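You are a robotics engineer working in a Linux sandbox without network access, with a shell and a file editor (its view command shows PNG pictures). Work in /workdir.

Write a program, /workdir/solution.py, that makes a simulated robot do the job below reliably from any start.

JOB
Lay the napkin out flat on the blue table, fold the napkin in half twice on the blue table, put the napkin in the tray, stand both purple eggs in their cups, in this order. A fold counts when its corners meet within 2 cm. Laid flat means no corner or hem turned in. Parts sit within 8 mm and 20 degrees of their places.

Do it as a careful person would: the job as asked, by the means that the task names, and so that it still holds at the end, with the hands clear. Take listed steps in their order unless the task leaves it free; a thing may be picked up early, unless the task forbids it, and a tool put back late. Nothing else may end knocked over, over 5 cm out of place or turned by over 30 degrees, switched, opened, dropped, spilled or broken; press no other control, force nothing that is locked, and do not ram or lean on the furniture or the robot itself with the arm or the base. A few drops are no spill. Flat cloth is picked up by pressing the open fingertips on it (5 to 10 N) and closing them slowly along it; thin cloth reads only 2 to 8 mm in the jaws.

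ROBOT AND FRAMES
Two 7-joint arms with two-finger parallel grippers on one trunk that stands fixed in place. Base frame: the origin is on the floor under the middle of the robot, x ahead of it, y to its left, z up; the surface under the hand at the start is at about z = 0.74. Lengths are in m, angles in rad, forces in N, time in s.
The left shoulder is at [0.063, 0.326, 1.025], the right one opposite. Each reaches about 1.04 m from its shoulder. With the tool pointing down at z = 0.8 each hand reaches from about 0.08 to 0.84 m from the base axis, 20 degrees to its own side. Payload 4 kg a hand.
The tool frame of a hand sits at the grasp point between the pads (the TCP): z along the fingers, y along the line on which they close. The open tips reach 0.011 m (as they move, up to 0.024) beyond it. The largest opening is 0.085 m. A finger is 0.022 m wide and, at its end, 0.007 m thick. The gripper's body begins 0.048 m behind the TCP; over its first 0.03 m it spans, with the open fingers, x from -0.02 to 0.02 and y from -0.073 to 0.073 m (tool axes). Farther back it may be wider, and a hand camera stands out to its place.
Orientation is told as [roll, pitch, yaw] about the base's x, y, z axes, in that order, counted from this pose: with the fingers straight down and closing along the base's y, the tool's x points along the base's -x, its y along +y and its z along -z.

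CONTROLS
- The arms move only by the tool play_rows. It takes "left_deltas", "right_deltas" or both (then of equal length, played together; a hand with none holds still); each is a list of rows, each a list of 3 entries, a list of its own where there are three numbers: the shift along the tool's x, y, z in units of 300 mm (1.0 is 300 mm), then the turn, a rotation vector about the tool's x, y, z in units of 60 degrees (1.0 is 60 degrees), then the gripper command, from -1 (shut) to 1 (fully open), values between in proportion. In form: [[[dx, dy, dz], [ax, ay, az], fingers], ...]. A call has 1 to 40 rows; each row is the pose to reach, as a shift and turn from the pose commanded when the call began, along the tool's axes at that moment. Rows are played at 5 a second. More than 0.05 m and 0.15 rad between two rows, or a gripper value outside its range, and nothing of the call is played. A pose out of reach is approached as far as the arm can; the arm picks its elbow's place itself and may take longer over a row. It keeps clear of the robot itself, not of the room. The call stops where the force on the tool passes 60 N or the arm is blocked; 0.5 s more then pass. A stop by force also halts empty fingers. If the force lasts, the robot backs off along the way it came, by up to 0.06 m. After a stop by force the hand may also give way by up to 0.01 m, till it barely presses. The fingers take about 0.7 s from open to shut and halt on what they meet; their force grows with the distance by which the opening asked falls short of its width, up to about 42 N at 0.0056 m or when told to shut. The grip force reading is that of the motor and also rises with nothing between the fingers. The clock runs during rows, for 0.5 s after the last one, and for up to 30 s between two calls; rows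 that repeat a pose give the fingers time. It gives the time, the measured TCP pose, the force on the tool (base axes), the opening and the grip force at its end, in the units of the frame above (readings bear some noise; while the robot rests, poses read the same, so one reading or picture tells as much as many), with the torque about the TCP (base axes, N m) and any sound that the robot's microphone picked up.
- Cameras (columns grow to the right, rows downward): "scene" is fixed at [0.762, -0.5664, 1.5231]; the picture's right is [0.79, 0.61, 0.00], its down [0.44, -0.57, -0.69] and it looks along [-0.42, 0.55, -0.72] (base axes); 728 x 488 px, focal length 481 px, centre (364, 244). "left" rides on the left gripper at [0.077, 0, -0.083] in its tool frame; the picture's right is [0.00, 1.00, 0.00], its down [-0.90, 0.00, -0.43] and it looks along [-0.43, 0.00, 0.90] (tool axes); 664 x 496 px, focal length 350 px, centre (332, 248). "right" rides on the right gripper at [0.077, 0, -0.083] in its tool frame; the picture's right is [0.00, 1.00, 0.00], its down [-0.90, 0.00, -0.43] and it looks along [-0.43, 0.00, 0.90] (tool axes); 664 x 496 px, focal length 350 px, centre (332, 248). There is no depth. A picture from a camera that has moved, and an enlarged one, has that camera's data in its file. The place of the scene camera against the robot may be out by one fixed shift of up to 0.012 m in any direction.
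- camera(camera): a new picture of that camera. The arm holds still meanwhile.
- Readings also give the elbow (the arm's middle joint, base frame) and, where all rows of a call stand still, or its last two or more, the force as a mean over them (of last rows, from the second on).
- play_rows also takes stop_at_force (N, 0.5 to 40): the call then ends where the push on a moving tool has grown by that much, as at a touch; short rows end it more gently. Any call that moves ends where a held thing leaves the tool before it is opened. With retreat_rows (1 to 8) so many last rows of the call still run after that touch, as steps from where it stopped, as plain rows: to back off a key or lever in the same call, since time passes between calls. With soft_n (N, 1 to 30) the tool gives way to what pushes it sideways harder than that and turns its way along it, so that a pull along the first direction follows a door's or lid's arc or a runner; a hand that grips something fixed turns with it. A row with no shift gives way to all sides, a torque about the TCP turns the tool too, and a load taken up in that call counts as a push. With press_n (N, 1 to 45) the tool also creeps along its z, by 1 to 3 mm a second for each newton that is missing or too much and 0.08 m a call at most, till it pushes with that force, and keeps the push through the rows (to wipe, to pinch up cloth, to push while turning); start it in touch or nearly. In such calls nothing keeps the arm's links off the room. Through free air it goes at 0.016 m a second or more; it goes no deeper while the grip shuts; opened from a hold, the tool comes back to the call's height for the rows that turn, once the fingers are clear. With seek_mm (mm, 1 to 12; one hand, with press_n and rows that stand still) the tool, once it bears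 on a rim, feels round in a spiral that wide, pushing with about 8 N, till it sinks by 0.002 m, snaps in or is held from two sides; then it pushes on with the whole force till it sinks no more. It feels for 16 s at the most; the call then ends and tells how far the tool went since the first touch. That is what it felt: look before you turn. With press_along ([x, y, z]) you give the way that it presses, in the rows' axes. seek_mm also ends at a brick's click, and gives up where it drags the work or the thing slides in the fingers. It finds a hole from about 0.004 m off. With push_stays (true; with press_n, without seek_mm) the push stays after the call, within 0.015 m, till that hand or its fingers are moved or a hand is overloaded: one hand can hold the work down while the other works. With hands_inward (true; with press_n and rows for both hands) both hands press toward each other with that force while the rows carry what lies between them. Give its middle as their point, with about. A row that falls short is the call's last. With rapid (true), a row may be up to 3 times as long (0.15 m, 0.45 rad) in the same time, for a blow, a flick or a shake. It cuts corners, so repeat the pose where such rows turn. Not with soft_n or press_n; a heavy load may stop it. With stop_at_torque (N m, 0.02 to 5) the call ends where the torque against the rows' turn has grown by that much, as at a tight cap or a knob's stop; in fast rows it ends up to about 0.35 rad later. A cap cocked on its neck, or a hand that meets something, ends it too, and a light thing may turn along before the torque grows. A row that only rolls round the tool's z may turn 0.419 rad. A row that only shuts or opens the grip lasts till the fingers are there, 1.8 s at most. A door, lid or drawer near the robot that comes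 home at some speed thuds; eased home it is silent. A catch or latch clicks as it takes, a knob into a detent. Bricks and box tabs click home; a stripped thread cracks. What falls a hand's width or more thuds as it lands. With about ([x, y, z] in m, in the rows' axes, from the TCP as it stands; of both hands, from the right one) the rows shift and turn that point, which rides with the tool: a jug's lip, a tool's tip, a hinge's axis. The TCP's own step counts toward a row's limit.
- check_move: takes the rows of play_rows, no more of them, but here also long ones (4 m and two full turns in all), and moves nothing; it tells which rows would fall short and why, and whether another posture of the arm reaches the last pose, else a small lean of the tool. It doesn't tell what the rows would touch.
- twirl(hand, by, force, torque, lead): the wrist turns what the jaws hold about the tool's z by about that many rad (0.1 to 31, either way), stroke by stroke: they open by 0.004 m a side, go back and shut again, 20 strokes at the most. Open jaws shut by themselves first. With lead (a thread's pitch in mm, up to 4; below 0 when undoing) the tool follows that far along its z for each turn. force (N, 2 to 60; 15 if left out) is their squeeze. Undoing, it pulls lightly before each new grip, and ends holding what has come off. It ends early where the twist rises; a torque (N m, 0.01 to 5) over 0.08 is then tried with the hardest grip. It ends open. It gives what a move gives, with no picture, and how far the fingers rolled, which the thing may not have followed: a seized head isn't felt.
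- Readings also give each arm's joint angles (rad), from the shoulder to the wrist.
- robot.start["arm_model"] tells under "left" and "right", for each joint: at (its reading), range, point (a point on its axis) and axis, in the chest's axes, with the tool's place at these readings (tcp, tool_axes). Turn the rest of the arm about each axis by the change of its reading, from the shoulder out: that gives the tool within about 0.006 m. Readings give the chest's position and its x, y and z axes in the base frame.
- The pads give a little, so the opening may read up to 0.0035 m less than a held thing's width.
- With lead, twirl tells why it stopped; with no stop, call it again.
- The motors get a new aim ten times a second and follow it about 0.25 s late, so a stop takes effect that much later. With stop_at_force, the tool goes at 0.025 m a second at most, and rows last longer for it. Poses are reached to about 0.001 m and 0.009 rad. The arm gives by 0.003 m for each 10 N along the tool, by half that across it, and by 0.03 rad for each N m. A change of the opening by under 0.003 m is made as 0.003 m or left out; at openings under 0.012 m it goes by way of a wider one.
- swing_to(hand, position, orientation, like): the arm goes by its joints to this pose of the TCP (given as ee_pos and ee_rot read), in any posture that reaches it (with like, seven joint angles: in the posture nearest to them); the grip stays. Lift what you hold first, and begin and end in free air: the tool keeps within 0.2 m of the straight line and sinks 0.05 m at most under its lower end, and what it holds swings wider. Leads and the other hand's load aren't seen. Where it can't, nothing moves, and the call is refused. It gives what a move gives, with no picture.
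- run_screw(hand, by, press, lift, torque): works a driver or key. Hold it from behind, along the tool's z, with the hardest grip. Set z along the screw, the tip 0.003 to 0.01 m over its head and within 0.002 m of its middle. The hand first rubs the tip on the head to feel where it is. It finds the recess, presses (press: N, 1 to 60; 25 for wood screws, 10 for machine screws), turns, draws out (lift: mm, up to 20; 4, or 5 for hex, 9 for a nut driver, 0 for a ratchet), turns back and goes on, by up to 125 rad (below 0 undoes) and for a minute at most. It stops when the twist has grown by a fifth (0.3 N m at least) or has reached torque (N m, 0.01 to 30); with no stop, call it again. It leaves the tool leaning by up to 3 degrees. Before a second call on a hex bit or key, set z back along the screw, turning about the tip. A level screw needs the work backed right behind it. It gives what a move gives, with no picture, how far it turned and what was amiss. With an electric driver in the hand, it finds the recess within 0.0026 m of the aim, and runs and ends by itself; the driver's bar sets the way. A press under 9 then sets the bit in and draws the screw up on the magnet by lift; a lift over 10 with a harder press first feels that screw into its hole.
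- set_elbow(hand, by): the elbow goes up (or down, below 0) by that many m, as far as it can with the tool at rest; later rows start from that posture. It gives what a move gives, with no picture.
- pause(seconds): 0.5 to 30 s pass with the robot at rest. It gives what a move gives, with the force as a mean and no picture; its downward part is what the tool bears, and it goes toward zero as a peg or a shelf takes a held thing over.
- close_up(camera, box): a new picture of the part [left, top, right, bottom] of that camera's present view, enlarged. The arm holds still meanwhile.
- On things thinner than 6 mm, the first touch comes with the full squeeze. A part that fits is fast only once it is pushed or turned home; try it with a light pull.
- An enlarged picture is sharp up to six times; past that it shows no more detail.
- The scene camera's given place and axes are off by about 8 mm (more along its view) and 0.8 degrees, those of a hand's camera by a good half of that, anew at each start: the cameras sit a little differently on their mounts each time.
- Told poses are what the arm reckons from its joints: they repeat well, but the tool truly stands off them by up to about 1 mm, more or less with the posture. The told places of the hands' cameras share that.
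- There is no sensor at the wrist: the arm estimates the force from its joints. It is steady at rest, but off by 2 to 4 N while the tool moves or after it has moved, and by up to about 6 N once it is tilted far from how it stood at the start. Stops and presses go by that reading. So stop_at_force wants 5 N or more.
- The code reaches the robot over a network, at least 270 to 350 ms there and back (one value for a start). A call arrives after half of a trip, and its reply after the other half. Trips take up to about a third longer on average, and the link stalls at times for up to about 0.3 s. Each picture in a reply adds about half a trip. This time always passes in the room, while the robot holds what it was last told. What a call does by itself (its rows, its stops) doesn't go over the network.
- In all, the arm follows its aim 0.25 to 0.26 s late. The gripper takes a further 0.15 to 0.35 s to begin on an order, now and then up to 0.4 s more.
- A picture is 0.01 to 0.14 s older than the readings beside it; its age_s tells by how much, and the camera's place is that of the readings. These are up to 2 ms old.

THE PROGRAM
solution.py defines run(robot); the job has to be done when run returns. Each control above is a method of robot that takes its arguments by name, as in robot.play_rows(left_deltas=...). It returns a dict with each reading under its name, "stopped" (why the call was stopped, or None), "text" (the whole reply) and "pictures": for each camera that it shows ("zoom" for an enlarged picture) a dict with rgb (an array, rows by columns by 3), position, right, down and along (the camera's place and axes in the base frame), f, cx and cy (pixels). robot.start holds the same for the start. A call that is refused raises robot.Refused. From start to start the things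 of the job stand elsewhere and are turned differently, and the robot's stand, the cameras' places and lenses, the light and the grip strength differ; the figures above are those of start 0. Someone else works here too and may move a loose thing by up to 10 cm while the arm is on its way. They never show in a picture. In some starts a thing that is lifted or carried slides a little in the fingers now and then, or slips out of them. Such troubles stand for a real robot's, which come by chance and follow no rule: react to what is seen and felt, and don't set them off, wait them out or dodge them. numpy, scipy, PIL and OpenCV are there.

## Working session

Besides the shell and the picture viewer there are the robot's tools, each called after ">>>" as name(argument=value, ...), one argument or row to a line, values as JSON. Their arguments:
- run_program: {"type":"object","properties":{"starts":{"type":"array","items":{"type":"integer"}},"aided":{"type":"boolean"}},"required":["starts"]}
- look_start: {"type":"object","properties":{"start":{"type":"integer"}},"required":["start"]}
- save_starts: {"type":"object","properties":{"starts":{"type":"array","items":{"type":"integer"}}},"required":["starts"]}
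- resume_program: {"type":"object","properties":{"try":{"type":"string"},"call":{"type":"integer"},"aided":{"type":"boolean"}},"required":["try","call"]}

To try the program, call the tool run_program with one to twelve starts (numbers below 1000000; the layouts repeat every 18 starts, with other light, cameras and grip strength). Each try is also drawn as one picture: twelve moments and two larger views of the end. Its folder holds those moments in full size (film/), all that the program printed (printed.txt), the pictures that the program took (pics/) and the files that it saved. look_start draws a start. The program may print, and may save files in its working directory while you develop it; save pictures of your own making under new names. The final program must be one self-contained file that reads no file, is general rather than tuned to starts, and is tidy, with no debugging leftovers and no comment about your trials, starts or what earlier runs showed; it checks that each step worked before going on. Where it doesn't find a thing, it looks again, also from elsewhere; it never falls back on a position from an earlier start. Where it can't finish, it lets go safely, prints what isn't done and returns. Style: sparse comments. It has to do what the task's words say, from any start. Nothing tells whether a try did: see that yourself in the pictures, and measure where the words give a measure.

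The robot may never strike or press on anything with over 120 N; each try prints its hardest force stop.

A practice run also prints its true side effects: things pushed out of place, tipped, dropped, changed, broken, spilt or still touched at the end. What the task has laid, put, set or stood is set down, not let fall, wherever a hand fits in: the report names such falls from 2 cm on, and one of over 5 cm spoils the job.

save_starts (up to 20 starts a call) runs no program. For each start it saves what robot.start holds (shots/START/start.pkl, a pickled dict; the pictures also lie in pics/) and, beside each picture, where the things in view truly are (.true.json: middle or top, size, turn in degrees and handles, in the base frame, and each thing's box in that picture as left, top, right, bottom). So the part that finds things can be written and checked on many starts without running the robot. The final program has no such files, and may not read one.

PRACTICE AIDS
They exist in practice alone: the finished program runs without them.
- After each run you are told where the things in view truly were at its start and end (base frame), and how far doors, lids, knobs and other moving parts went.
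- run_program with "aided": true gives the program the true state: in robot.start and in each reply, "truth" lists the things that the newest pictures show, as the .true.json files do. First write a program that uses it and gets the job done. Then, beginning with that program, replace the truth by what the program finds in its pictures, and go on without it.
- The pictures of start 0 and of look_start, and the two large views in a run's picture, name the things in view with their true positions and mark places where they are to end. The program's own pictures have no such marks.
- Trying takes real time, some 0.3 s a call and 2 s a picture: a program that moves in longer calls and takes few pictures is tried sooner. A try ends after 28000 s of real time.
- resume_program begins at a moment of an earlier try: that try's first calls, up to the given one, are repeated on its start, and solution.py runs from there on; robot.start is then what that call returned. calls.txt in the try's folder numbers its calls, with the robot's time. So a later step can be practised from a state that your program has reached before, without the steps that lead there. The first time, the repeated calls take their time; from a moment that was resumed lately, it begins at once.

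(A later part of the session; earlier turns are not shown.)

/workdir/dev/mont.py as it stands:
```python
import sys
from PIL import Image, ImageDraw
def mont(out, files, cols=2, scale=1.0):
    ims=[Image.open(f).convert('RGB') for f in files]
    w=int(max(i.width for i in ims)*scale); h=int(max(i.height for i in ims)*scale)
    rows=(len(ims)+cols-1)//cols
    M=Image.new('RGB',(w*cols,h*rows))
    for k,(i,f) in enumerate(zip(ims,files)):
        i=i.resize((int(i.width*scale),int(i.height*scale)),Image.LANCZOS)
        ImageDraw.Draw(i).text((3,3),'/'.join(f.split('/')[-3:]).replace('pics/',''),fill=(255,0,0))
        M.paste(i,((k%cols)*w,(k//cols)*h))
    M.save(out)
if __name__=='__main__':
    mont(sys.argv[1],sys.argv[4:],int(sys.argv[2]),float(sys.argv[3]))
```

>>> run_program(
  starts=[0,2,3,4],
  aided=true,
)

```text
start 0: the program ran to its end; ended at 40 s after 18 calls; force stops 0; side effects: none; picture: runs/003_start0/film.png
truly, at the start (base frame, m): napkin middle [0.569, 0.157, 0.756], its own corners [[0.532, 0.149, 0.741], [0.465, 0.186, 0.754], [0.565, 0.277, 0.741], [0.7, 0.075, 0.741]], 31% lying open; blue table top [0.597, 0.298, 0.74], turned 90.0 degrees; breakfast tray top [0.452, -0.18, 0.745], turned -90.0 degrees; purple egg middle [0.382, -0.395, 0.775], turned 90.0 degrees; purple egg middle [0.45, -0.395, 0.775], turned 90.0 degrees; tray middle [0.452, -0.18, 0.75], turned -90.0 degrees; double egg cup middle [0.575, -0.18, 0.76], turned 90.0 degrees; drying stand middle [0.416, -0.395, 0.747], turned 180.0 degrees; green iced cake middle [0.417, 0.5, 0.752], turned -175.0 degrees
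truly, at the end (base frame, m): napkin middle [0.434, 0.092, 0.745], its own corners [[0.603, -0.054, 0.741], [0.598, 0.271, 0.741], [0.247, 0.245, 0.741], [0.356, -0.054, 0.761]], 85% lying open; blue table top [0.597, 0.298, 0.74], turned 90.0 degrees; breakfast tray top [0.452, -0.18, 0.745], turned -90.0 degrees; purple egg middle [0.382, -0.395, 0.775], turned 90.0 degrees; purple egg middle [0.45, -0.395, 0.775], turned 90.0 degrees; drying stand middle [0.416, -0.395, 0.747], turned 180.0 degrees; tray middle [0.452, -0.18, 0.75], turned -90.0 degrees; double egg cup middle [0.575, -0.18, 0.76], turned 90.0 degrees
truly, parts that move: pink cake box right back ear turns from 90 (shut) to 0 (open) degrees: 0 at the start, 0 to 0 on the way, 0 at the end; pink cake box right lid wing turns from 90 (shut) to 0 (open) degrees: 0 at the start, 0 to 0 on the way, 0 at the end; pink cake box right side turns from 90 (shut) to 0 (open) degrees: 0 at the start, 0 to 0 on the way, 0 at the end; pink cake box right front ear turns from 90 (shut) to 0 (open) degrees: -0 at the start, -0 to -0 on the way, -0 at the end; pink cake box back wall turns from 90 (shut) to 0 (open) degrees: -0 at the start, -0 to -0 on the way, -0 at the end; pink cake box lid turns from 90 (shut) to 0 (open) degrees: -0 at the start, -0 to -0 on the way, -0 at the end; pink cake box inner wall turns from 90 (shut) to 0 (open) degrees: 0 at the start, 0 to 0 on the way, 0 at the end
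[([0.5656, 0.2583, 0.7649], [-2.4, -0.4, 6.4]), ([0.6825, 0.084, 0.766], [-0.8, -0.8, 6.1])]
[([0.5662, 0.2584, 0.7655], [-1.4, -1.3, 6.5], 0.0013), ([0.6828, 0.0848, 0.7669], [0.0, 1.4, 6.9], 0.0032)]
0.587 1.12 0.125 [([-0.3, -0.5, -0.1], 0.0013), ([-0.6, 0.3, -0.5], 0.0016)] None
{'name': 'napkin', 'centre': [0.593, 0.152, 0.943], 'corners': [[0.557, 0.015, 1.033], [0.602, -0.025, 0.803], [0.628, 0.305, 0.773], [0.578, 0.285, 1.081]], 'top_z': 1.11, 'own_corners': [[0.602, -0.025, 0.803], [0.628, 0.305, 0.773], [0.578, 0.285, 1.081], [0.603, 0.025, 1.089]], 'lies_open': 0.17}
0.587 1.12 0.135 [([-1.3, -0.3, 0.1], 0.0013), ([0.0, 1.1, 0.0], 0.0016)] None
0.587 1.12 0.145 [([-0.8, 0.0, 0.1], 0.0013), ([0.7, 0.4, 0.5], 0.0016)] None
{'name': 'napkin', 'centre': [0.582, 0.153, 0.953], 'corners': [[0.573, -0.026, 0.798], [0.615, 0.011, 1.11], [0.62, 0.309, 0.781], [0.581, 0.309, 1.082]], 'top_z': 1.111, 'own_corners': [[0.573, -0.026, 0.798], [0.62, 0.309, 0.781], [0.581, 0.309, 1.082], [0.601, 0.005, 1.089]], 'lies_open': 0.16}
0.697 1.1 0.14 [([-0.9, -0.3, -1.2], 0.0013), ([-0.5, 1.1, -1.2], 0.0016)] None
0.38699999999999996 0.8 0.14 [([-0.4, 0.2, 0.5], 0.0013), ([0.0, 0.0, 0.6], 0.0016)] None
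0.33699999999999997 0.772 0.14 [([-0.4, -0.5, 1.9], 0.0013), ([0.3, -0.1, 1.3], 0.0016)] None
{'name': 'napkin', 'centre': [0.471, 0.139, 0.743], 'corners': [[0.318, 0.005, 0.746], [0.611, -0.054, 0.741], [0.662, 0.287, 0.741], [0.327, 0.304, 0.74]], 'top_z': 0.766, 'own_corners': [[0.611, -0.054, 0.741], [0.662, 0.287, 0.741], [0.327, 0.304, 0.74], [0.344, 0.009, 0.742]], 'lies_open': 0.82}
0.0 29.3
{'name': 'napkin', 'centre': [0.434, 0.092, 0.745], 'corners': [[0.247, 0.245, 0.741], [0.328, -0.078, 0.77], [0.604, -0.054, 0.755], [0.598, 0.271, 0.741]], 'top_z': 0.777, 'own_corners': [[0.603, -0.054, 0.741], [0.598, 0.271, 0.741], [0.247, 0.245, 0.741], [0.356, -0.054, 0.761]], 'lies_open': 0.85}

start 2: the program ran to its end; ended at 35 s after 18 calls; force stops 0; side effects: none; picture: runs/003_start2/film.png
truly, at the start (base frame, m): napkin middle [0.42, 0.152, 0.759], its own corners [[0.364, 0.134, 0.741], [0.317, 0.146, 0.758], [0.375, 0.243, 0.741], [0.597, 0.137, 0.741]], 29% lying open; blue table top [0.547, 0.248, 0.74], turned 90.0 degrees; breakfast tray top [0.402, -0.23, 0.745], turned -90.0 degrees; purple egg middle [0.417, -0.407, 0.775], turned 88.0 degrees; purple egg middle [0.484, -0.41, 0.775], turned 88.0 degrees; double egg cup middle [0.525, -0.23, 0.76], turned 90.0 degrees; tray middle [0.402, -0.23, 0.75], turned -90.0 degrees; drying stand middle [0.451, -0.408, 0.747], turned 178.0 degrees; green iced cake middle [0.367, 0.45, 0.752], turned -175.0 degrees
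truly, at the end (base frame, m): napkin middle [0.396, 0.098, 0.743], its own corners [[0.539, -0.098, 0.741], [0.581, 0.253, 0.741], [0.288, 0.254, 0.741], [0.311, -0.026, 0.752]], 80% lying open; blue table top [0.547, 0.248, 0.74], turned 90.0 degrees; breakfast tray top [0.402, -0.23, 0.745], turned -90.0 degrees; purple egg middle [0.417, -0.407, 0.775], turned 88.0 degrees; purple egg middle [0.484, -0.41, 0.775], turned 88.0 degrees; tray middle [0.402, -0.23, 0.75], turned -90.0 degrees; drying stand middle [0.451, -0.408, 0.747], turned 178.0 degrees; double egg cup middle [0.525, -0.23, 0.76], turned 90.0 degrees
truly, parts that move: pink cake box right side turns from 90 (shut) to 0 (open) degrees: 0 at the start, 0 to 0 on the way, 0 at the end; pink cake box right front ear turns from 90 (shut) to 0 (open) degrees: -0 at the start, -0 to -0 on the way, -0 at the end; pink cake box right back ear turns from 90 (shut) to 0 (open) degrees: 0 at the start, 0 to 0 on the way, 0 at the end; pink cake box right lid wing turns from 90 (shut) to 0 (open) degrees: 0 at the start, 0 to 0 on the way, 0 at the end; pink cake box front wall turns from 90 (shut) to 0 (open) degrees: -0 at the start, -0 to -0 on the way, -0 at the end; pink cake box wall top turns from 90 (shut) to 0 (open) degrees: -0 at the start, -0 to -0 on the way, -0 at the end; pink cake box back wall turns from 90 (shut) to 0 (open) degrees: -0 at the start, -0 to -0 on the way, -0 at the end; pink cake box inner wall turns from 90 (shut) to 0 (open) degrees: 0 at the start, 0 to 0 on the way, 0 at the end
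[([0.3827, 0.2264, 0.7654], [0.3, -0.1, 3.9]), ([0.5794, 0.1395, 0.7645], [-1.8, 0.2, 6.3])]
[([0.3828, 0.2259, 0.7658], [0.2, -0.2, 6.4], 0.0024), ([0.5796, 0.1404, 0.765], [0.0, 0.6, 7.1], 0.0016)]
0.537 1.12 0.125 [([-1.3, -1.1, -0.1], 0.0024), ([0.9, -0.3, -2.0], 0.0016)] None
{'name': 'napkin', 'centre': [0.531, 0.112, 0.968], 'corners': [[0.499, -0.018, 1.031], [0.554, -0.041, 0.815], [0.565, 0.235, 0.995], [0.526, 0.25, 0.99]], 'top_z': 1.112, 'own_corners': [[0.554, -0.041, 0.815], [0.538, 0.249, 0.784], [0.532, 0.233, 1.083], [0.55, -0.028, 1.093]], 'lies_open': 0.11}
0.537 1.12 0.135 [([-1.4, -3.4, -0.7], 0.0024), ([1.9, 3.5, 0.1], 0.0016)] None
0.537 1.12 0.145 [([-2.1, -13.0, -2.0], 0.0024), ([3.7, 12.8, -1.6], 0.002)] None
{'name': 'napkin', 'centre': [0.53, 0.108, 0.971], 'corners': [[0.498, -0.027, 1.045], [0.543, -0.053, 0.812], [0.548, 0.262, 0.905], [0.511, 0.252, 1.062]], 'top_z': 1.113, 'own_corners': [[0.543, -0.053, 0.812], [0.546, 0.248, 0.788], [0.531, 0.246, 1.083], [0.549, -0.039, 1.09]], 'lies_open': 0.1}
0.647 1.1 0.14 [([-2.1, -14.9, -1.0], 0.0024), ([0.4, 13.3, -0.3], 0.002)] None
0.337 0.8 0.14 [([-3.2, -16.4, -1.5], 0.0024), ([3.2, 18.3, 0.1], 0.002)] None
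0.28700000000000003 0.772 0.14 [([-1.4, -16.3, -0.7], 0.0024), ([3.1, 17.6, 0.0], 0.002)] None
{'name': 'napkin', 'centre': [0.398, 0.099, 0.744], 'corners': [[0.266, -0.037, 0.744], [0.54, -0.097, 0.741], [0.581, 0.254, 0.741], [0.273, 0.245, 0.74]], 'top_z': 0.767, 'own_corners': [[0.54, -0.097, 0.741], [0.581, 0.254, 0.741], [0.285, 0.247, 0.74], [0.305, -0.041, 0.744]], 'lies_open': 0.76}
0.0 26.5
{'name': 'napkin', 'centre': [0.396, 0.098, 0.743], 'corners': [[0.264, -0.043, 0.743], [0.539, -0.098, 0.741], [0.581, 0.253, 0.741], [0.265, 0.242, 0.744]], 'top_z': 0.782, 'own_corners': [[0.539, -0.098, 0.741], [0.581, 0.253, 0.741], [0.288, 0.254, 0.741], [0.311, -0.026, 0.752]], 'lies_open': 0.8}

start 3: the program ran to its end; ended at 36 s after 18 calls; force stops 0; side effects: none; picture: runs/003_start3/film.png
truly, at the start (base frame, m): napkin middle [0.646, 0.212, 0.756], its own corners [[0.609, 0.199, 0.741], [0.552, 0.261, 0.751], [0.631, 0.321, 0.741], [0.769, 0.108, 0.742]], 32% lying open; blue table top [0.697, 0.348, 0.74], turned 90.0 degrees; breakfast tray top [0.552, -0.13, 0.745], turned -90.0 degrees; purple egg middle [0.442, -0.31, 0.761], turned -150.0 degrees; purple egg middle [0.77, -0.296, 0.761], turned 133.0 degrees; tray middle [0.552, -0.13, 0.75], turned -90.0 degrees; green iced cake middle [0.517, 0.55, 0.752], turned -175.0 degrees; drying stand middle [0.587, -0.315, 0.747], turned -180.0 degrees; double egg cup middle [0.675, -0.13, 0.76], turned 90.0 degrees; pink cake box right side middle [0.55, 0.642, 0.741], turned to 0.0 degrees (shut 90.0, open 0.0); pink cake box right front ear middle [0.46, 0.642, 0.741], turned to -0.0 degrees (shut 90.0, open 0.0); pink cake box right back ear middle [0.638, 0.642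, 0.741], turned to 0.0 degrees (shut 90.0, open 0.0); pink cake box right lid wing middle [0.724, 0.652, 0.741], turned to 0.0 degrees (shut 90.0, open 0.0)
truly, at the end (base frame, m): napkin middle [0.611, 0.083, 0.753], its own corners [[0.678, -0.043, 0.746], [0.596, 0.186, 0.741], [0.74, 0.054, 0.741], [0.453, 0.044, 0.741]], 37% lying open; blue table top [0.697, 0.348, 0.74], turned 90.0 degrees; breakfast tray top [0.552, -0.13, 0.745], turned -90.0 degrees; purple egg middle [0.442, -0.31, 0.761], turned -150.0 degrees; purple egg middle [0.77, -0.296, 0.761], turned 133.0 degrees; drying stand middle [0.587, -0.315, 0.747], turned -180.0 degrees; tray middle [0.552, -0.13, 0.75], turned -90.0 degrees
truly, parts that move: pink cake box right side turns from 90 (shut) to 0 (open) degrees: 0 at the start, 0 to 0 on the way, 0 at the end; pink cake box right front ear turns from 90 (shut) to 0 (open) degrees: -0 at the start, -0 to -0 on the way, -0 at the end; pink cake box right back ear turns from 90 (shut) to 0 (open) degrees: 0 at the start, 0 to 0 on the way, 0 at the end; pink cake box right lid wing turns from 90 (shut) to 0 (open) degrees: 0 at the start, 0 to 0 on the way, 0 at the end; pink cake box back wall turns from 90 (shut) to 0 (open) degrees: -0 at the start, -0 to -0 on the way, -0 at the end; pink cake box front wall turns from 90 (shut) to 0 (open) degrees: -0 at the start, -0 to -0 on the way, -0 at the end; pink cake box wall top turns from 90 (shut) to 0 (open) degrees: -0 at the start, -0 to -0 on the way, -0 at the end; pink cake box inner wall turns from 90 (shut) to 0 (open) degrees: 0 at the start, 0 to 0 on the way, 0 at the end
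[([0.6335, 0.303, 0.7657], [-2.9, 0.4, 7.8]), ([0.7494, 0.1159, 0.7662], [-1.5, -0.7, 6.5])]
[([0.6343, 0.3017, 0.7661], [-2.4, -2.1, 7.6], 0.0), ([0.7497, 0.117, 0.7667], [-2.3, -0.7, 7.0], 0.0018)]
0.6869999999999999 1.12 0.125 [([0.4, -0.9, 0.8], 0.0), ([0.9, 0.1, -1.8], 0.0018)] None
{'name': 'napkin', 'centre': [0.689, 0.09, 0.872], 'corners': [[0.586, 0.073, 0.751], [0.707, 0.01, 0.787], [0.764, 0.169, 0.741], [0.628, 0.226, 0.741]], 'top_z': 1.106, 'own_corners': [[0.706, 0.068, 0.804], [0.628, 0.226, 0.741], [0.707, 0.01, 0.787], [0.711, 0.074, 1.088]], 'lies_open': 0.23}
0.6869999999999999 1.12 0.135 [([0.4, 0.2, -0.2], 0.0), ([1.6, 0.6, -0.3], 0.0018)] None
0.6869999999999999 1.12 0.145 [([-0.5, 0.5, 0.1], 0.0), ([0.6, -0.2, 0.6], 0.0018)] None
{'name': 'napkin', 'centre': [0.688, 0.08, 0.873], 'corners': [[0.585, 0.072, 0.751], [0.721, -0.01, 0.785], [0.764, 0.165, 0.743], [0.628, 0.226, 0.741]], 'top_z': 1.106, 'own_corners': [[0.706, 0.047, 0.805], [0.628, 0.226, 0.741], [0.721, -0.01, 0.785], [0.71, 0.055, 1.088]], 'lies_open': 0.25}
0.7969999999999999 1.1 0.14 [([0.6, 0.5, 0.4], 0.0), ([0.8, 0.2, -0.8], 0.0018)] None
0.48699999999999993 0.8 0.14 [([-0.1, -0.2, 0.6], 0.0), ([0.4, 1.0, -0.5], 0.0018)] None
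0.43699999999999994 0.772 0.14 [([0.0, -0.2, 0.5], 0.0), ([-0.2, 1.0, 0.8], 0.0018)] None
{'name': 'napkin', 'centre': [0.609, 0.083, 0.754], 'corners': [[0.421, 0.059, 0.754], [0.678, -0.043, 0.746], [0.745, 0.149, 0.765], [0.417, 0.075, 0.746]], 'top_z': 0.78, 'own_corners': [[0.678, -0.043, 0.746], [0.596, 0.186, 0.741], [0.74, 0.054, 0.741], [0.441, 0.055, 0.742]], 'lies_open': 0.36}
0.0 25.8
{'name': 'napkin', 'centre': [0.611, 0.083, 0.753], 'corners': [[0.411, 0.063, 0.755], [0.678, -0.043, 0.746], [0.746, 0.147, 0.763], [0.431, 0.08, 0.746]], 'top_z': 0.78, 'own_corners': [[0.678, -0.043, 0.746], [0.596, 0.186, 0.741], [0.74, 0.054, 0.741], [0.453, 0.044, 0.741]], 'lies_open': 0.37}

start 4: the program ran to its end; ended at 37 s after 18 calls; force stops 0; side effects: none; picture: runs/003_start4/film.png
truly, at the start (base frame, m): napkin middle [0.582, 0.204, 0.757], its own corners [[0.572, 0.151, 0.74], [0.495, 0.159, 0.745], [0.527, 0.286, 0.742], [0.756, 0.202, 0.743]], 34% lying open; blue table top [0.647, 0.248, 0.74], turned 90.0 degrees; breakfast tray top [0.502, -0.23, 0.745], turned -90.0 degrees; purple egg middle [0.715, -0.438, 0.761], turned 69.0 degrees; purple egg middle [0.542, -0.405, 0.775], turned 88.0 degrees; green iced cake middle [0.467, 0.45, 0.752], turned -175.0 degrees; drying stand middle [0.508, -0.404, 0.747], turned 178.0 degrees; pink cake box right side middle [0.5, 0.542, 0.741], turned to 0.0 degrees (shut 90.0, open 0.0)
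truly, at the end (base frame, m): napkin middle [0.462, 0.126, 0.751], its own corners [[0.549, 0.078, 0.741], [0.578, 0.242, 0.741], [0.383, 0.234, 0.741], [0.392, -0.041, 0.75]], 39% lying open; blue table top [0.647, 0.248, 0.74], turned 90.0 degrees; breakfast tray top [0.502, -0.23, 0.745], turned -90.0 degrees; purple egg middle [0.715, -0.438, 0.761], turned 69.0 degrees; purple egg middle [0.542, -0.405, 0.775], turned 88.0 degrees; tray middle [0.502, -0.23, 0.75], turned -90.0 degrees; drying stand middle [0.508, -0.404, 0.747], turned 178.0 degrees; double egg cup middle [0.625, -0.23, 0.76], turned 90.0 degrees
truly, parts that move: pink cake box right side turns from 90 (shut) to 0 (open) degrees: 0 at the start, 0 to 0 on the way, 0 at the end; pink cake box right back ear turns from 90 (shut) to 0 (open) degrees: 0 at the start, 0 to 0 on the way, 0 at the end; pink cake box right front ear turns from 90 (shut) to 0 (open) degrees: -0 at the start, -0 to -0 on the way, -0 at the end; pink cake box right lid wing turns from 90 (shut) to 0 (open) degrees: 0 at the start, 0 to 0 on the way, 0 at the end; pink cake box back wall turns from 90 (shut) to 0 (open) degrees: -0 at the start, -0 to -0 on the way, -0 at the end; pink cake box front wall turns from 90 (shut) to 0 (open) degrees: -0 at the start, -0 to -0 on the way, -0 at the end; pink cake box lid turns from 90 (shut) to 0 (open) degrees: -0 at the start, -0 to -0 on the way, -0 at the end; pink cake box wall top turns from 90 (shut) to 0 (open) degrees: -0 at the start, -0 to -0 on the way, -0 at the end
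[([0.5368, 0.2708, 0.7648], [-1.1, -1.8, 6.9]), ([0.7293, 0.2009, 0.7662], [-4.0, 0.6, 4.0])]
[([0.5382, 0.2708, 0.7657], [-1.9, -0.6, 7.0], 0.0029), ([0.7317, 0.2021, 0.7671], [-1.2, 0.5, 7.4], 0.0016)]
0.637 1.12 0.125 [([-0.6, 0.4, -2.5], 0.0029), ([-0.2, -0.6, -2.2], 0.0016)] None
{'name': 'napkin', 'centre': [0.615, 0.18, 0.861], 'corners': [[0.524, 0.129, 0.754], [0.627, 0.058, 0.9], [0.696, 0.152, 0.915], [0.57, 0.282, 0.748]], 'top_z': 1.004, 'own_corners': [[0.59, 0.161, 0.74], [0.555, 0.242, 0.741], [0.592, 0.25, 0.981], [0.684, 0.092, 0.958]], 'lies_open': 0.21}
0.637 1.12 0.135 [([-1.6, -3.0, -3.0], 0.0029), ([-0.4, 1.3, -4.2], 0.0016)] None
0.637 1.12 0.145 [([-1.1, -0.2, -0.7], 0.0029), ([-0.8, 0.8, -2.9], 0.0016)] None
{'name': 'napkin', 'centre': [0.629, 0.187, 0.892], 'corners': [[0.584, 0.249, 0.747], [0.605, 0.058, 0.84], [0.678, 0.064, 0.966], [0.671, 0.279, 0.77]], 'top_z': 1.049, 'own_corners': [[0.615, 0.136, 0.741], [0.623, 0.254, 0.761], [0.609, 0.251, 1.025], [0.679, 0.079, 0.976]], 'lies_open': 0.19}
0.747 1.1 0.14 [([-2.0, 1.0, -1.9], 0.0029), ([0.7, 0.5, -2.7], 0.0016)] None
0.437 0.8 0.14 [([-1.0, -8.2, -1.9], 0.0029), ([-2.2, 7.9, -2.7], 0.0016)] None
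0.387 0.772 0.14 [([-0.1, -7.4, 3.6], 0.0029), ([-0.7, 8.7, -0.6], 0.0016)] None
{'name': 'napkin', 'centre': [0.462, 0.128, 0.751], 'corners': [[0.365, -0.033, 0.753], [0.487, 0.014, 0.748], [0.592, 0.246, 0.741], [0.376, 0.241, 0.748]], 'top_z': 0.779, 'own_corners': [[0.549, 0.078, 0.741], [0.578, 0.242, 0.741], [0.379, 0.234, 0.742], [0.402, -0.036, 0.746]], 'lies_open': 0.38}
0.0 32.4
{'name': 'napkin', 'centre': [0.462, 0.126, 0.751], 'corners': [[0.354, -0.027, 0.743], [0.479, 0.007, 0.758], [0.592, 0.246, 0.741], [0.38, 0.232, 0.749]], 'top_z': 0.778, 'own_corners': [[0.549, 0.078, 0.741], [0.578, 0.242, 0.741], [0.383, 0.234, 0.741], [0.392, -0.041, 0.75]], 'lies_open': 0.39}
```

```bash
cd /workdir; ls -l --time-style=full-iso runs/*/printed.txt runs/*/solution.py
```

```text
-rw-r--r-- 1 agent agent 13563 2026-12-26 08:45:25.472651421 +0000 runs/002_start0/printed.txt
-rw-r--r-- 1 agent agent  4235 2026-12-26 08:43:56.007298038 +0000 runs/002_start0/solution.py
-rw-r--r-- 1 agent agent  1921 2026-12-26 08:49:48.728639598 +0000 runs/003_start0/printed.txt
-rw-r--r-- 1 agent agent  5640 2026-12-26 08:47:16.929520140 +0000 runs/003_start0/solution.py
-rw-r--r-- 1 agent agent  1916 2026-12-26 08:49:16.116641063 +0000 runs/003_start2/printed.txt
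-rw-r--r-- 1 agent agent  5640 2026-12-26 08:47:10.744311408 +0000 runs/003_start2/solution.py
-rw-r--r-- 1 agent agent  1939 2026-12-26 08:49:36.612640142 +0000 runs/003_start3/printed.txt
-rw-r--r-- 1 agent agent  5640 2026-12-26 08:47:22.232754078 +0000 runs/003_start3/solution.py
-rw-r--r-- 1 agent agent  1895 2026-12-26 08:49:43.192639847 +0000 runs/003_start4/printed.txt
-rw-r--r-- 1 agent agent  5640 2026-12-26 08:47:21.313617950 +0000 runs/003_start4/solution.py
```

```bash
cd /workdir && ls runs/003_start0/pics | grep png | tr '\n' ' '; f=""; for s in 0 2 4; do f="$f $(ls runs/003_start$s/pics/*scene.png | tail -1) $(ls runs/003_start$s/pics/*left.png | tail -2)"; done; python3 dev/mont.py w/m.png 3 0.7 $f
```

```text
000_left.png 000_right.png 000_scene.png 009_scene.png 012_scene.png 017_left.png 022_left.png 
```

View /workdir/w/m.png

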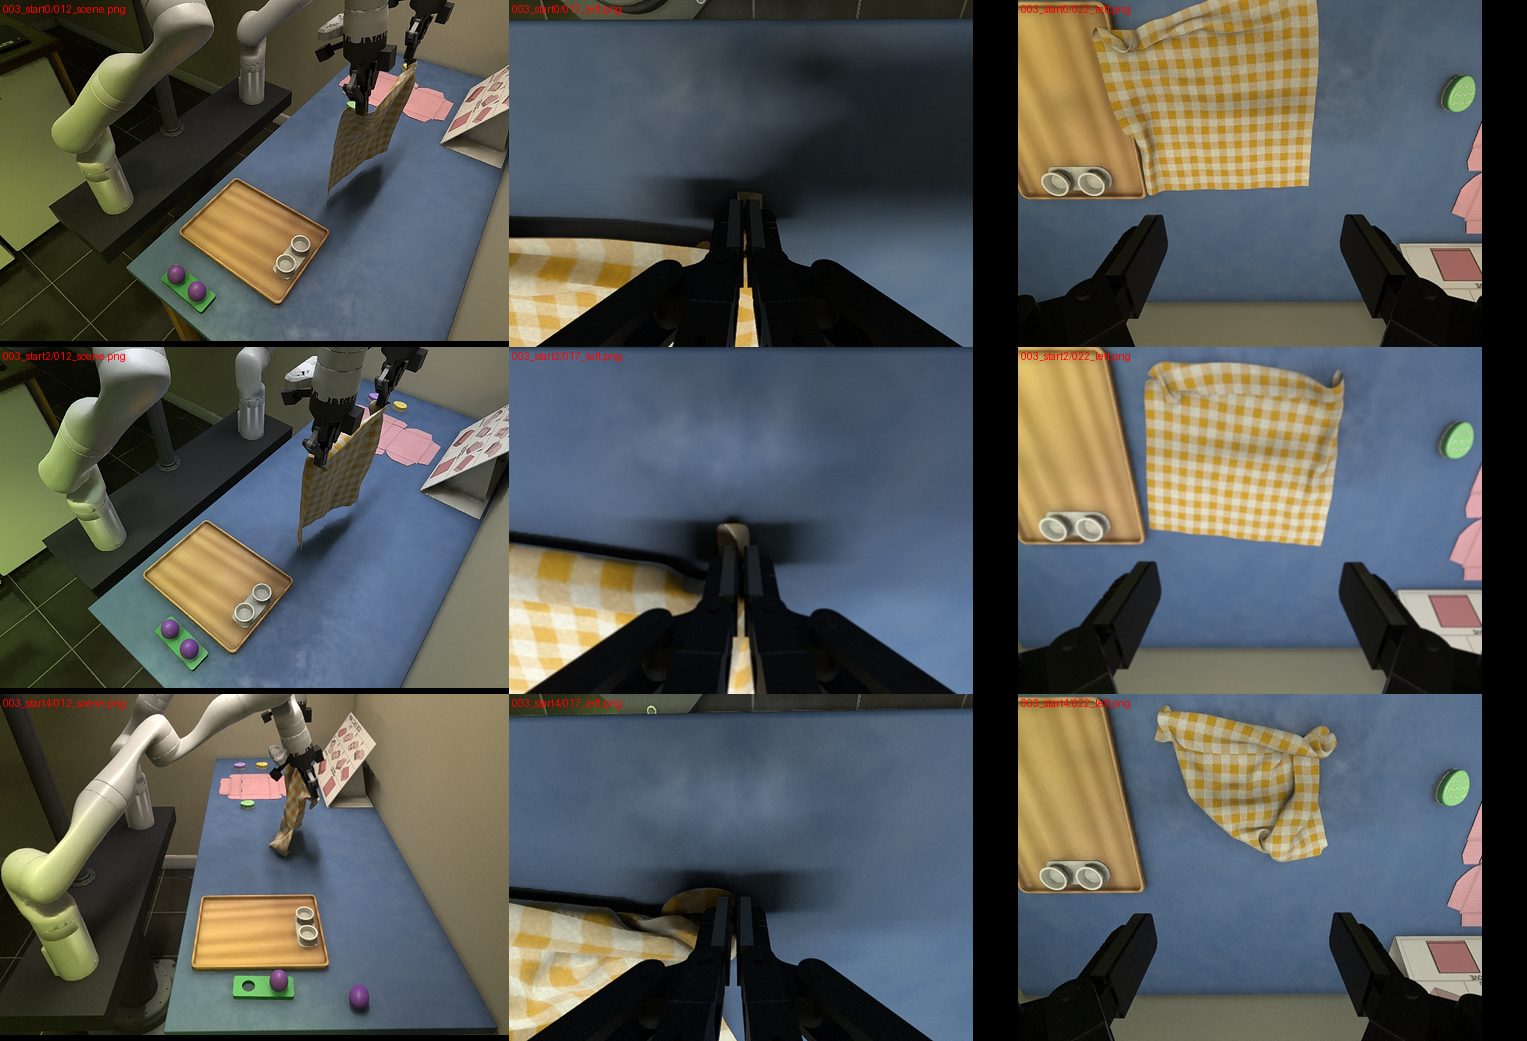

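```bash
cd /workdir && cat > dev/util.py <<'EOF'
import json, glob, numpy as np, cv2
from PIL import Image
def load(path):
    p=json.load(open(path.replace('.png','.json')))
    p={k:(np.array(v) if isinstance(v,list) else v) for k,v in p.items()}
    p['rgb']=np.array(Image.open(path).convert('RGB'))
    return p
def rect(p,x0,x1,y0,y1,res=0.001,z=0.741):
    xs=np.arange(x1,x0,-res); ys=np.arange(y1,y0,-res)
    X,Y=np.meshgrid(xs,ys,indexing='ij')
    d=np.stack([X,Y,np.full_like(X,z)],-1)-p['position']
    w=d@p['along']
    u=(d@p['right'])/w*p['f']+p['cx']-0.5; v=(d@p['down'])/w*p['f']+p['cy']-0.5
    return cv2.remap(p['rgb'],u.astype('f4'),v.astype('f4'),cv2.INTER_CUBIC)
EOF
cd dev && python3 -c "
from util import *
a=rect(load('../runs/003_start0/pics/022_left.png'),0.2,0.68,-0.12,0.34,0.0006)
b=rect(load('../runs/003_start2/pics/022_left.png'),0.2,0.68,-0.14,0.32,0.0006)
Image.fromarray(np.hstack([a[:800],b[:800]])).save('../w/m.png')
"; cd ..; python3 dev/mont.py w/m2.png 4 0.55 runs/003_start0/film/{08,09,10,11}*.png runs/003_start4/film/{03,04,05,06}*.png
```

```text
(no output)
```

View /workdir/w/m.png

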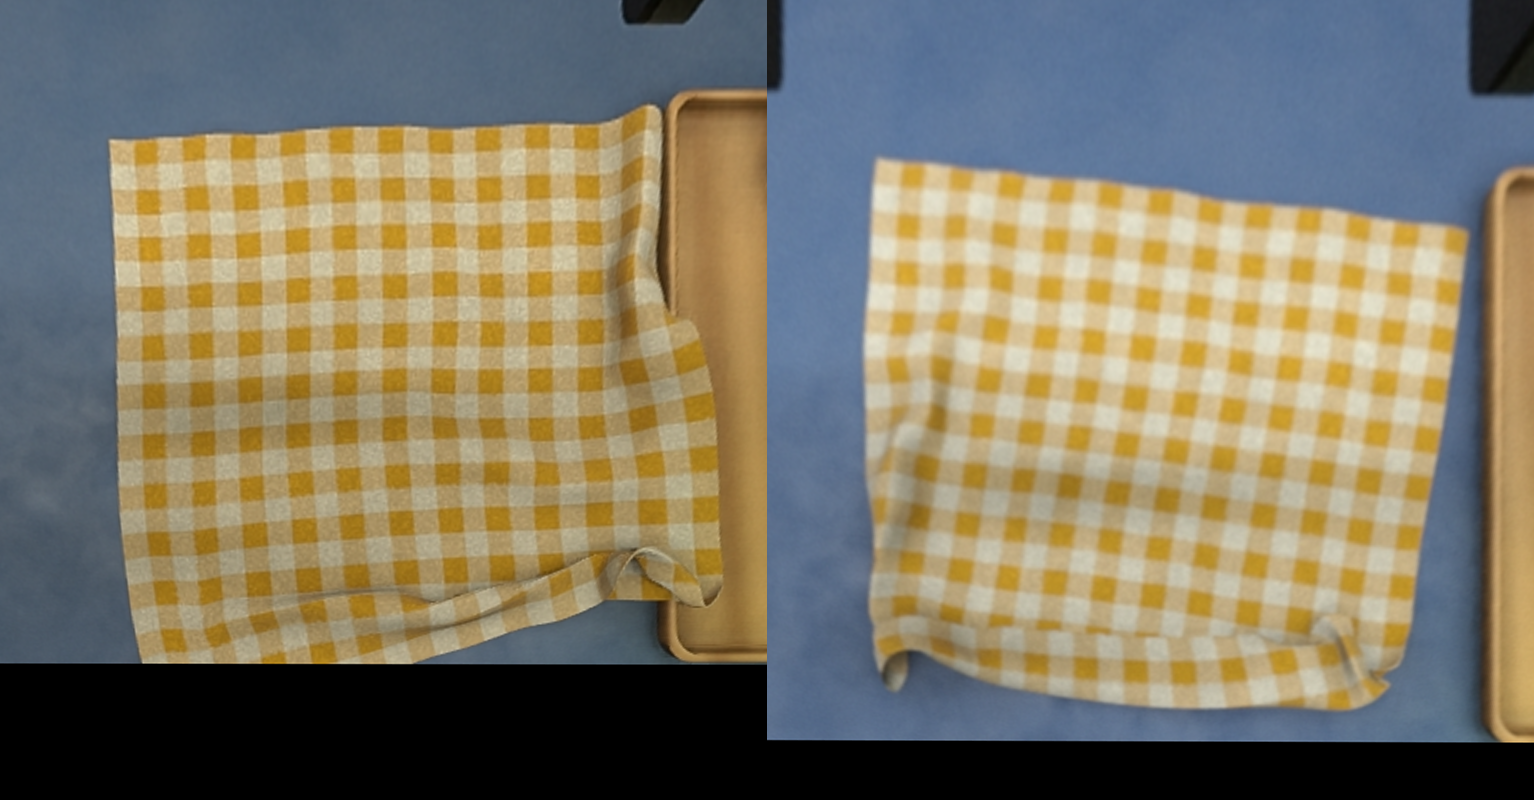

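View /workdir/w/m2.png

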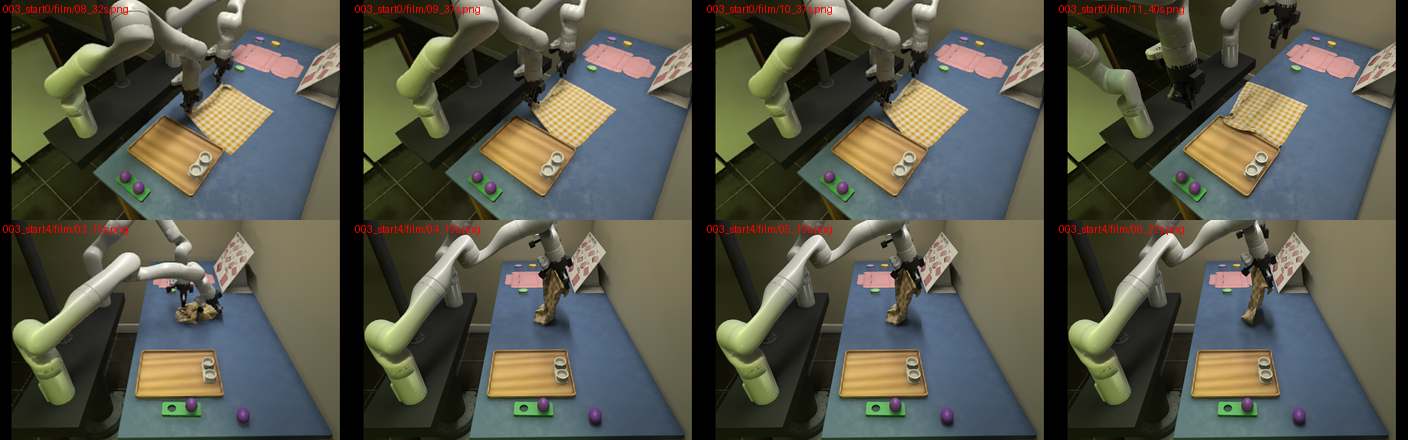

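```bash
cd /workdir/dev && cat > vis0.py <<'EOF'
SIDE = 0.354
CELL = SIDE / 24


def project(pic, pts):
    d = np.asarray(pts, float) - pic["position"]
    w = np.maximum(d @ pic["along"], 1e-6)
    return np.stack([d @ pic["right"] / w * pic["f"] + pic["cx"] - 0.5,
                     d @ pic["down"] / w * pic["f"] + pic["cy"] - 0.5], -1)


def warmth(rgb):
    c = rgb.astype(np.float32)
    return (c[..., 0] - c[..., 2]) / (c[..., 0] + c[..., 2] + 8)


class Plan:
    """A picture laid onto a level plane; rows run along x, columns along y."""

    def __init__(self, pic, lo, hi, z, res=0.001):
        self.lo, self.res, self.z = np.array(lo, float), res, z
        X, Y = np.meshgrid(np.arange(lo[0], hi[0], res), np.arange(lo[1], hi[1], res), indexing="ij")
        uv = project(pic, np.stack([X, Y, np.full_like(X, z)], -1)).astype(np.float32)
        self.rgb = cv2.remap(pic["rgb"], uv[..., 0], uv[..., 1], cv2.INTER_LINEAR)
        free = pic.get("free", np.ones(pic["rgb"].shape[:2], np.uint8))
        self.seen = cv2.remap(free, uv[..., 0], uv[..., 1], cv2.INTER_NEAREST) > 0
        self.warm = warmth(cv2.GaussianBlur(self.rgb, (0, 0), 0.7))

    def xy(self, rc):
        return self.lo + np.asarray(rc, float) * self.res

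    def at(self, img, xy):
        rc = ((np.asarray(xy) - self.lo) / self.res).astype(np.float32).reshape(1, -1, 2)
        out = cv2.remap(img.astype(np.float32), rc[..., 1], rc[..., 0], cv2.INTER_LINEAR)
        return out.reshape(np.shape(xy)[:-1])


def fit_line(pts):
    m = pts.mean(0)
    _, s, vt = np.linalg.svd(pts - m, full_matrices=False)
    return m, vt[0], s[1] / math.sqrt(len(pts))


def cross(a, b):
    return a[..., 0] * b[..., 1] - a[..., 1] * b[..., 0]


def outline(plan, mask):
    cs, _ = cv2.findContours(mask.astype(np.uint8), cv2.RETR_EXTERNAL, cv2.CHAIN_APPROX_NONE)
    c = plan.xy(max(cs, key=cv2.contourArea)[:, 0, ::-1])
    c = ndimage.gaussian_filter1d(c, 1.0, axis=0, mode="wrap")
    s = np.r_[0, np.cumsum(np.linalg.norm(np.diff(np.vstack([c, c[:1]]), axis=0), axis=1))]
    t = np.arange(0, s[-1], 0.001)
    c = np.stack([np.interp(t, s, np.r_[c[:, k], c[0, k]]) for k in (0, 1)], -1)
    return c if cross(c, np.roll(c, -1, 0)).sum() > 0 else c[::-1]


def weave_match(plan, p, a, b, n):
    g = (np.arange(3 * n) + 0.5) / 3
    best = (-1, None, 1)
    for scale in (0.92, 1.0, 1.1):
        v = plan.at(plan.warm, p + scale * CELL * (g[:, None, None] * a + g[None, :, None] * b))
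        v = v - v.mean()
        for i in (0, 1):
            for j in (0, 1):
                m = ((g.astype(int) + i) % 2)[:, None] + ((g.astype(int) + j) % 2)[None, :]
                m = np.array([0.0, 0.33, 1.0])[m]
                m -= m.mean()
                best = max(best, (float((v * m).sum() / math.sqrt((v * v).sum() * (m * m).sum() + 1e-9)), i + j, scale))
    return best


def find_corners(plan, mask):
    c = outline(plan, mask)
    n, k = len(c), 14
    a, b = np.roll(c, -k, 0) - c, np.roll(c, k, 0) - c
    ang = np.arctan2(cross(a, b), (a * b).sum(1)) % (2 * math.pi)
    out = []
    for i in np.flatnonzero((ang == ndimage.minimum_filter1d(ang, 21, mode="wrap")) & (ang < 2.3)):
        (m1, a, e1), (m2, b, e2) = (fit_line(c[(i + s * np.arange(3, 22)) % n]) for s in (1, -1))
        a, b = a * np.sign(a @ (m1 - c[i])), b * np.sign(b @ (m2 - c[i]))
        if cross(a, b) < 0.5:
            continue
        p = m1 + a * cross(m2 - m1, b) / cross(a, b)
        s2, kind, sc = weave_match(plan, p, a, b, 2)
        s3, kind3, _ = weave_match(plan, p, a, b, 3)
        out.append(dict(p=p, a=a, b=b, kind=kind, s2=s2, s3=s3 if kind == kind3 else 0, scale=sc, bend=max(e1, e2),
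                        angle=math.degrees(math.acos(a @ b)), tip=np.linalg.norm(p - c[i])))
    return out


def blob_near(plan, mask, xy):
    n, lab, st, cen = cv2.connectedComponentsWithStats(mask.astype(np.uint8))
    ok = [i for i in range(1, n) if st[i, 4] * plan.res ** 2 > 0.002]
    i = min(ok, key=lambda i: np.linalg.norm(plan.xy(cen[i][::-1]) - xy))
    return ndimage.binary_fill_holes(lab == i)
EOF
cat > t1.py <<'EOF'
import math, pickle, json, sys
import numpy as np, cv2
from scipy import ndimage
from PIL import Image
exec(open('vis0.py').read())
tiles=[]
for s in range(18):
    st=pickle.load(open(f'../shots/{s}/start.pkl','rb'))
    T=[t for t in json.load(open(f'../shots/{s}/pics/000_scene.true.json'))['things'] if t['name']=='napkin'][0]
    c=np.array(T['centre'][:2]); pic=st['pictures']['left']
    pl=Plan(pic,c-[0.15,0.16],c+[0.2,0.16],0.741)
    m=blob_near(pl,(pl.warm>-0.04)&pl.seen&(pl.rgb.max(-1)>50),c)
    im=pl.rgb.copy()
    for k in find_corners(pl,m):
        d=np.array(T['own_corners'])[:,:2]-k['p']; j=np.argmin(np.linalg.norm(d,axis=1))
        good=k['s2']>0.75
        if good or np.linalg.norm(d[j])<0.012: print(s,j,np.round(d[j]*1000),k['kind'],*(f"{n}={k[n]:.2f}" for n in ('s2','s3','scale')),f"ang {k['angle']:.0f} bend {k['bend']*1000:.1f}")
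        rc=(k['p']-pl.lo)/pl.res
        cv2.circle(im,(int(rc[1]),int(rc[0])),5,(0,255,0) if good else (255,0,0),1)
    tiles.append(im[:350,:320][::-1,::-1])
Image.fromarray(np.vstack([np.hstack(tiles[i:i+6]) for i in (0,6,12)])).save('../w/m.png')
EOF
python3 t1.py
```

```text
0 3 [ -3. -12.] 1 s2=0.63 s3=0.63 scale=0.92 ang 103 bend 0.9
0 2 [ 2. -4.] 0 s2=0.94 s3=0.87 scale=1.00 ang 87 bend 0.2
1 0 [-13.  64.] 0 s2=0.77 s3=0.64 scale=1.00 ang 89 bend 0.4
1 3 [-6. -8.] 1 s2=0.72 s3=0.56 scale=1.00 ang 91 bend 0.1
1 3 [ -10. -138.] 0 s2=0.82 s3=0.65 scale=0.92 ang 114 bend 0.7
1 2 [  2. -10.] 0 s2=0.82 s3=0.51 scale=0.92 ang 89 bend 0.3
1 1 [ 1. -9.] 1 s2=0.90 s3=0.63 scale=1.10 ang 75 bend 0.3
2 0 [-2. 84.] 2 s2=0.78 s3=0.00 scale=1.10 ang 96 bend 0.4
2 3 [-4.  1.] 0 s2=0.36 s3=0.00 scale=1.10 ang 93 bend 0.4
2 2 [3. 3.] 1 s2=0.56 s3=0.20 scale=1.10 ang 118 bend 1.8
3 3 [-72. -71.] 0 s2=0.89 s3=0.74 scale=1.00 ang 70 bend 0.3
3 2 [-2.  3.] 0 s2=0.92 s3=0.77 scale=0.92 ang 81 bend 0.2
3 1 [-8.  5.] 1 s2=0.38 s3=0.23 scale=0.92 ang 131 bend 2.0
3 1 [11. 35.] 1 s2=0.83 s3=0.79 scale=0.92 ang 98 bend 0.2
4 3 [-4.  4.] 1 s2=0.92 s3=0.89 scale=1.00 ang 84 bend 0.3
4 2 [ 4. 47.] 1 s2=0.78 s3=0.58 scale=1.10 ang 106 bend 0.6
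5 3 [1. 4.] 1 s2=0.88 s3=0.68 scale=1.00 ang 88 bend 0.2
5 3 [  5. -92.] 1 s2=0.90 s3=0.93 scale=0.92 ang 89 bend 0.1
5 3 [  17. -135.] 0 s2=0.84 s3=0.61 scale=0.92 ang 58 bend 0.2
5 2 [1. 5.] 0 s2=0.88 s3=0.63 scale=0.92 ang 90 bend 0.2
5 1 [-1. -5.] 1 s2=0.44 s3=0.49 scale=0.92 ang 89 bend 1.5
6 3 [-9. -2.] 1 s2=0.85 s3=0.84 scale=0.92 ang 93 bend 0.1
6 2 [-1. -7.] 0 s2=0.92 s3=0.91 scale=1.00 ang 84 bend 0.2
7 3 [0. 1.] 1 s2=0.82 s3=0.80 scale=1.10 ang 98 bend 0.3
7 2 [2. 0.] 0 s2=0.91 s3=0.85 scale=1.10 ang 94 bend 0.2
7 1 [ 2. -1.] 1 s2=0.78 s3=0.40 scale=1.10 ang 101 bend 0.4
8 3 [-4.  2.] 1 s2=0.87 s3=0.69 scale=1.00 ang 103 bend 0.2
8 1 [  3. -11.] 1 s2=0.45 s3=0.00 scale=1.00 ang 93 bend 0.9
9 3 [ 4. -3.] 1 s2=0.91 s3=0.93 scale=1.00 ang 90 bend 0.3
9 1 [ 3. -2.] 1 s2=0.66 s3=0.43 scale=1.00 ang 119 bend 1.2
10 3 [-13.   2.] 1 s2=0.88 s3=0.91 scale=1.00 ang 88 bend 0.2
10 2 [-11.  -1.] 0 s2=0.91 s3=0.82 scale=1.10 ang 91 bend 0.9
11 1 [-3. 35.] 1 s2=0.77 s3=0.56 scale=0.92 ang 99 bend 0.6
11 3 [-9.  4.] 1 s2=0.82 s3=0.63 scale=0.92 ang 94 bend 0.2
11 2 [-7.  0.] 0 s2=0.66 s3=0.44 scale=0.92 ang 110 bend 0.6
11 1 [-11. -25.] 2 s2=0.83 s3=0.51 scale=1.10 ang 111 bend 0.3
12 3 [8. 5.] 1 s2=0.87 s3=0.74 scale=1.00 ang 99 bend 0.2
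12 2 [25. 14.] 0 s2=0.95 s3=0.91 scale=1.00 ang 106 bend 0.3
12 1 [3. 4.] 1 s2=0.34 s3=0.00 scale=0.92 ang 120 bend 1.5
13 1 [-1.  2.] 1 s2=0.55 s3=0.27 scale=1.10 ang 122 bend 1.5
14 3 [-3.  3.] 1 s2=0.85 s3=0.85 scale=1.10 ang 95 bend 0.4
14 2 [2. 2.] 0 s2=0.66 s3=0.50 scale=0.92 ang 104 bend 1.6
15 3 [-1. -1.] 1 s2=0.81 s3=0.73 scale=1.00 ang 90 bend 0.0
15 2 [-0. -6.] 0 s2=0.65 s3=0.00 scale=0.92 ang 66 bend 0.5
15 2 [54. 24.] 0 s2=0.76 s3=0.50 scale=1.00 ang 75 bend 0.6
15 1 [ 1. -2.] 1 s2=0.82 s3=0.46 scale=1.10 ang 97 bend 0.2
16 3 [-1.  7.] 1 s2=0.86 s3=0.81 scale=1.00 ang 99 bend 0.1
16 2 [2. 5.] 0 s2=0.95 s3=0.95 scale=1.00 ang 90 bend 0.1
17 1 [-2. -4.] 1 s2=0.72 s3=0.66 scale=0.92 ang 79 bend 0.3
17 0 [-28.  73.] 0 s2=0.76 s3=0.40 scale=1.00 ang 103 bend 0.6
17 3 [-7. -5.] 1 s2=0.89 s3=0.84 scale=1.00 ang 95 bend 0.2
17 2 [-2. -4.] 0 s2=0.59 s3=0.31 scale=0.92 ang 111 bend 1.6
```

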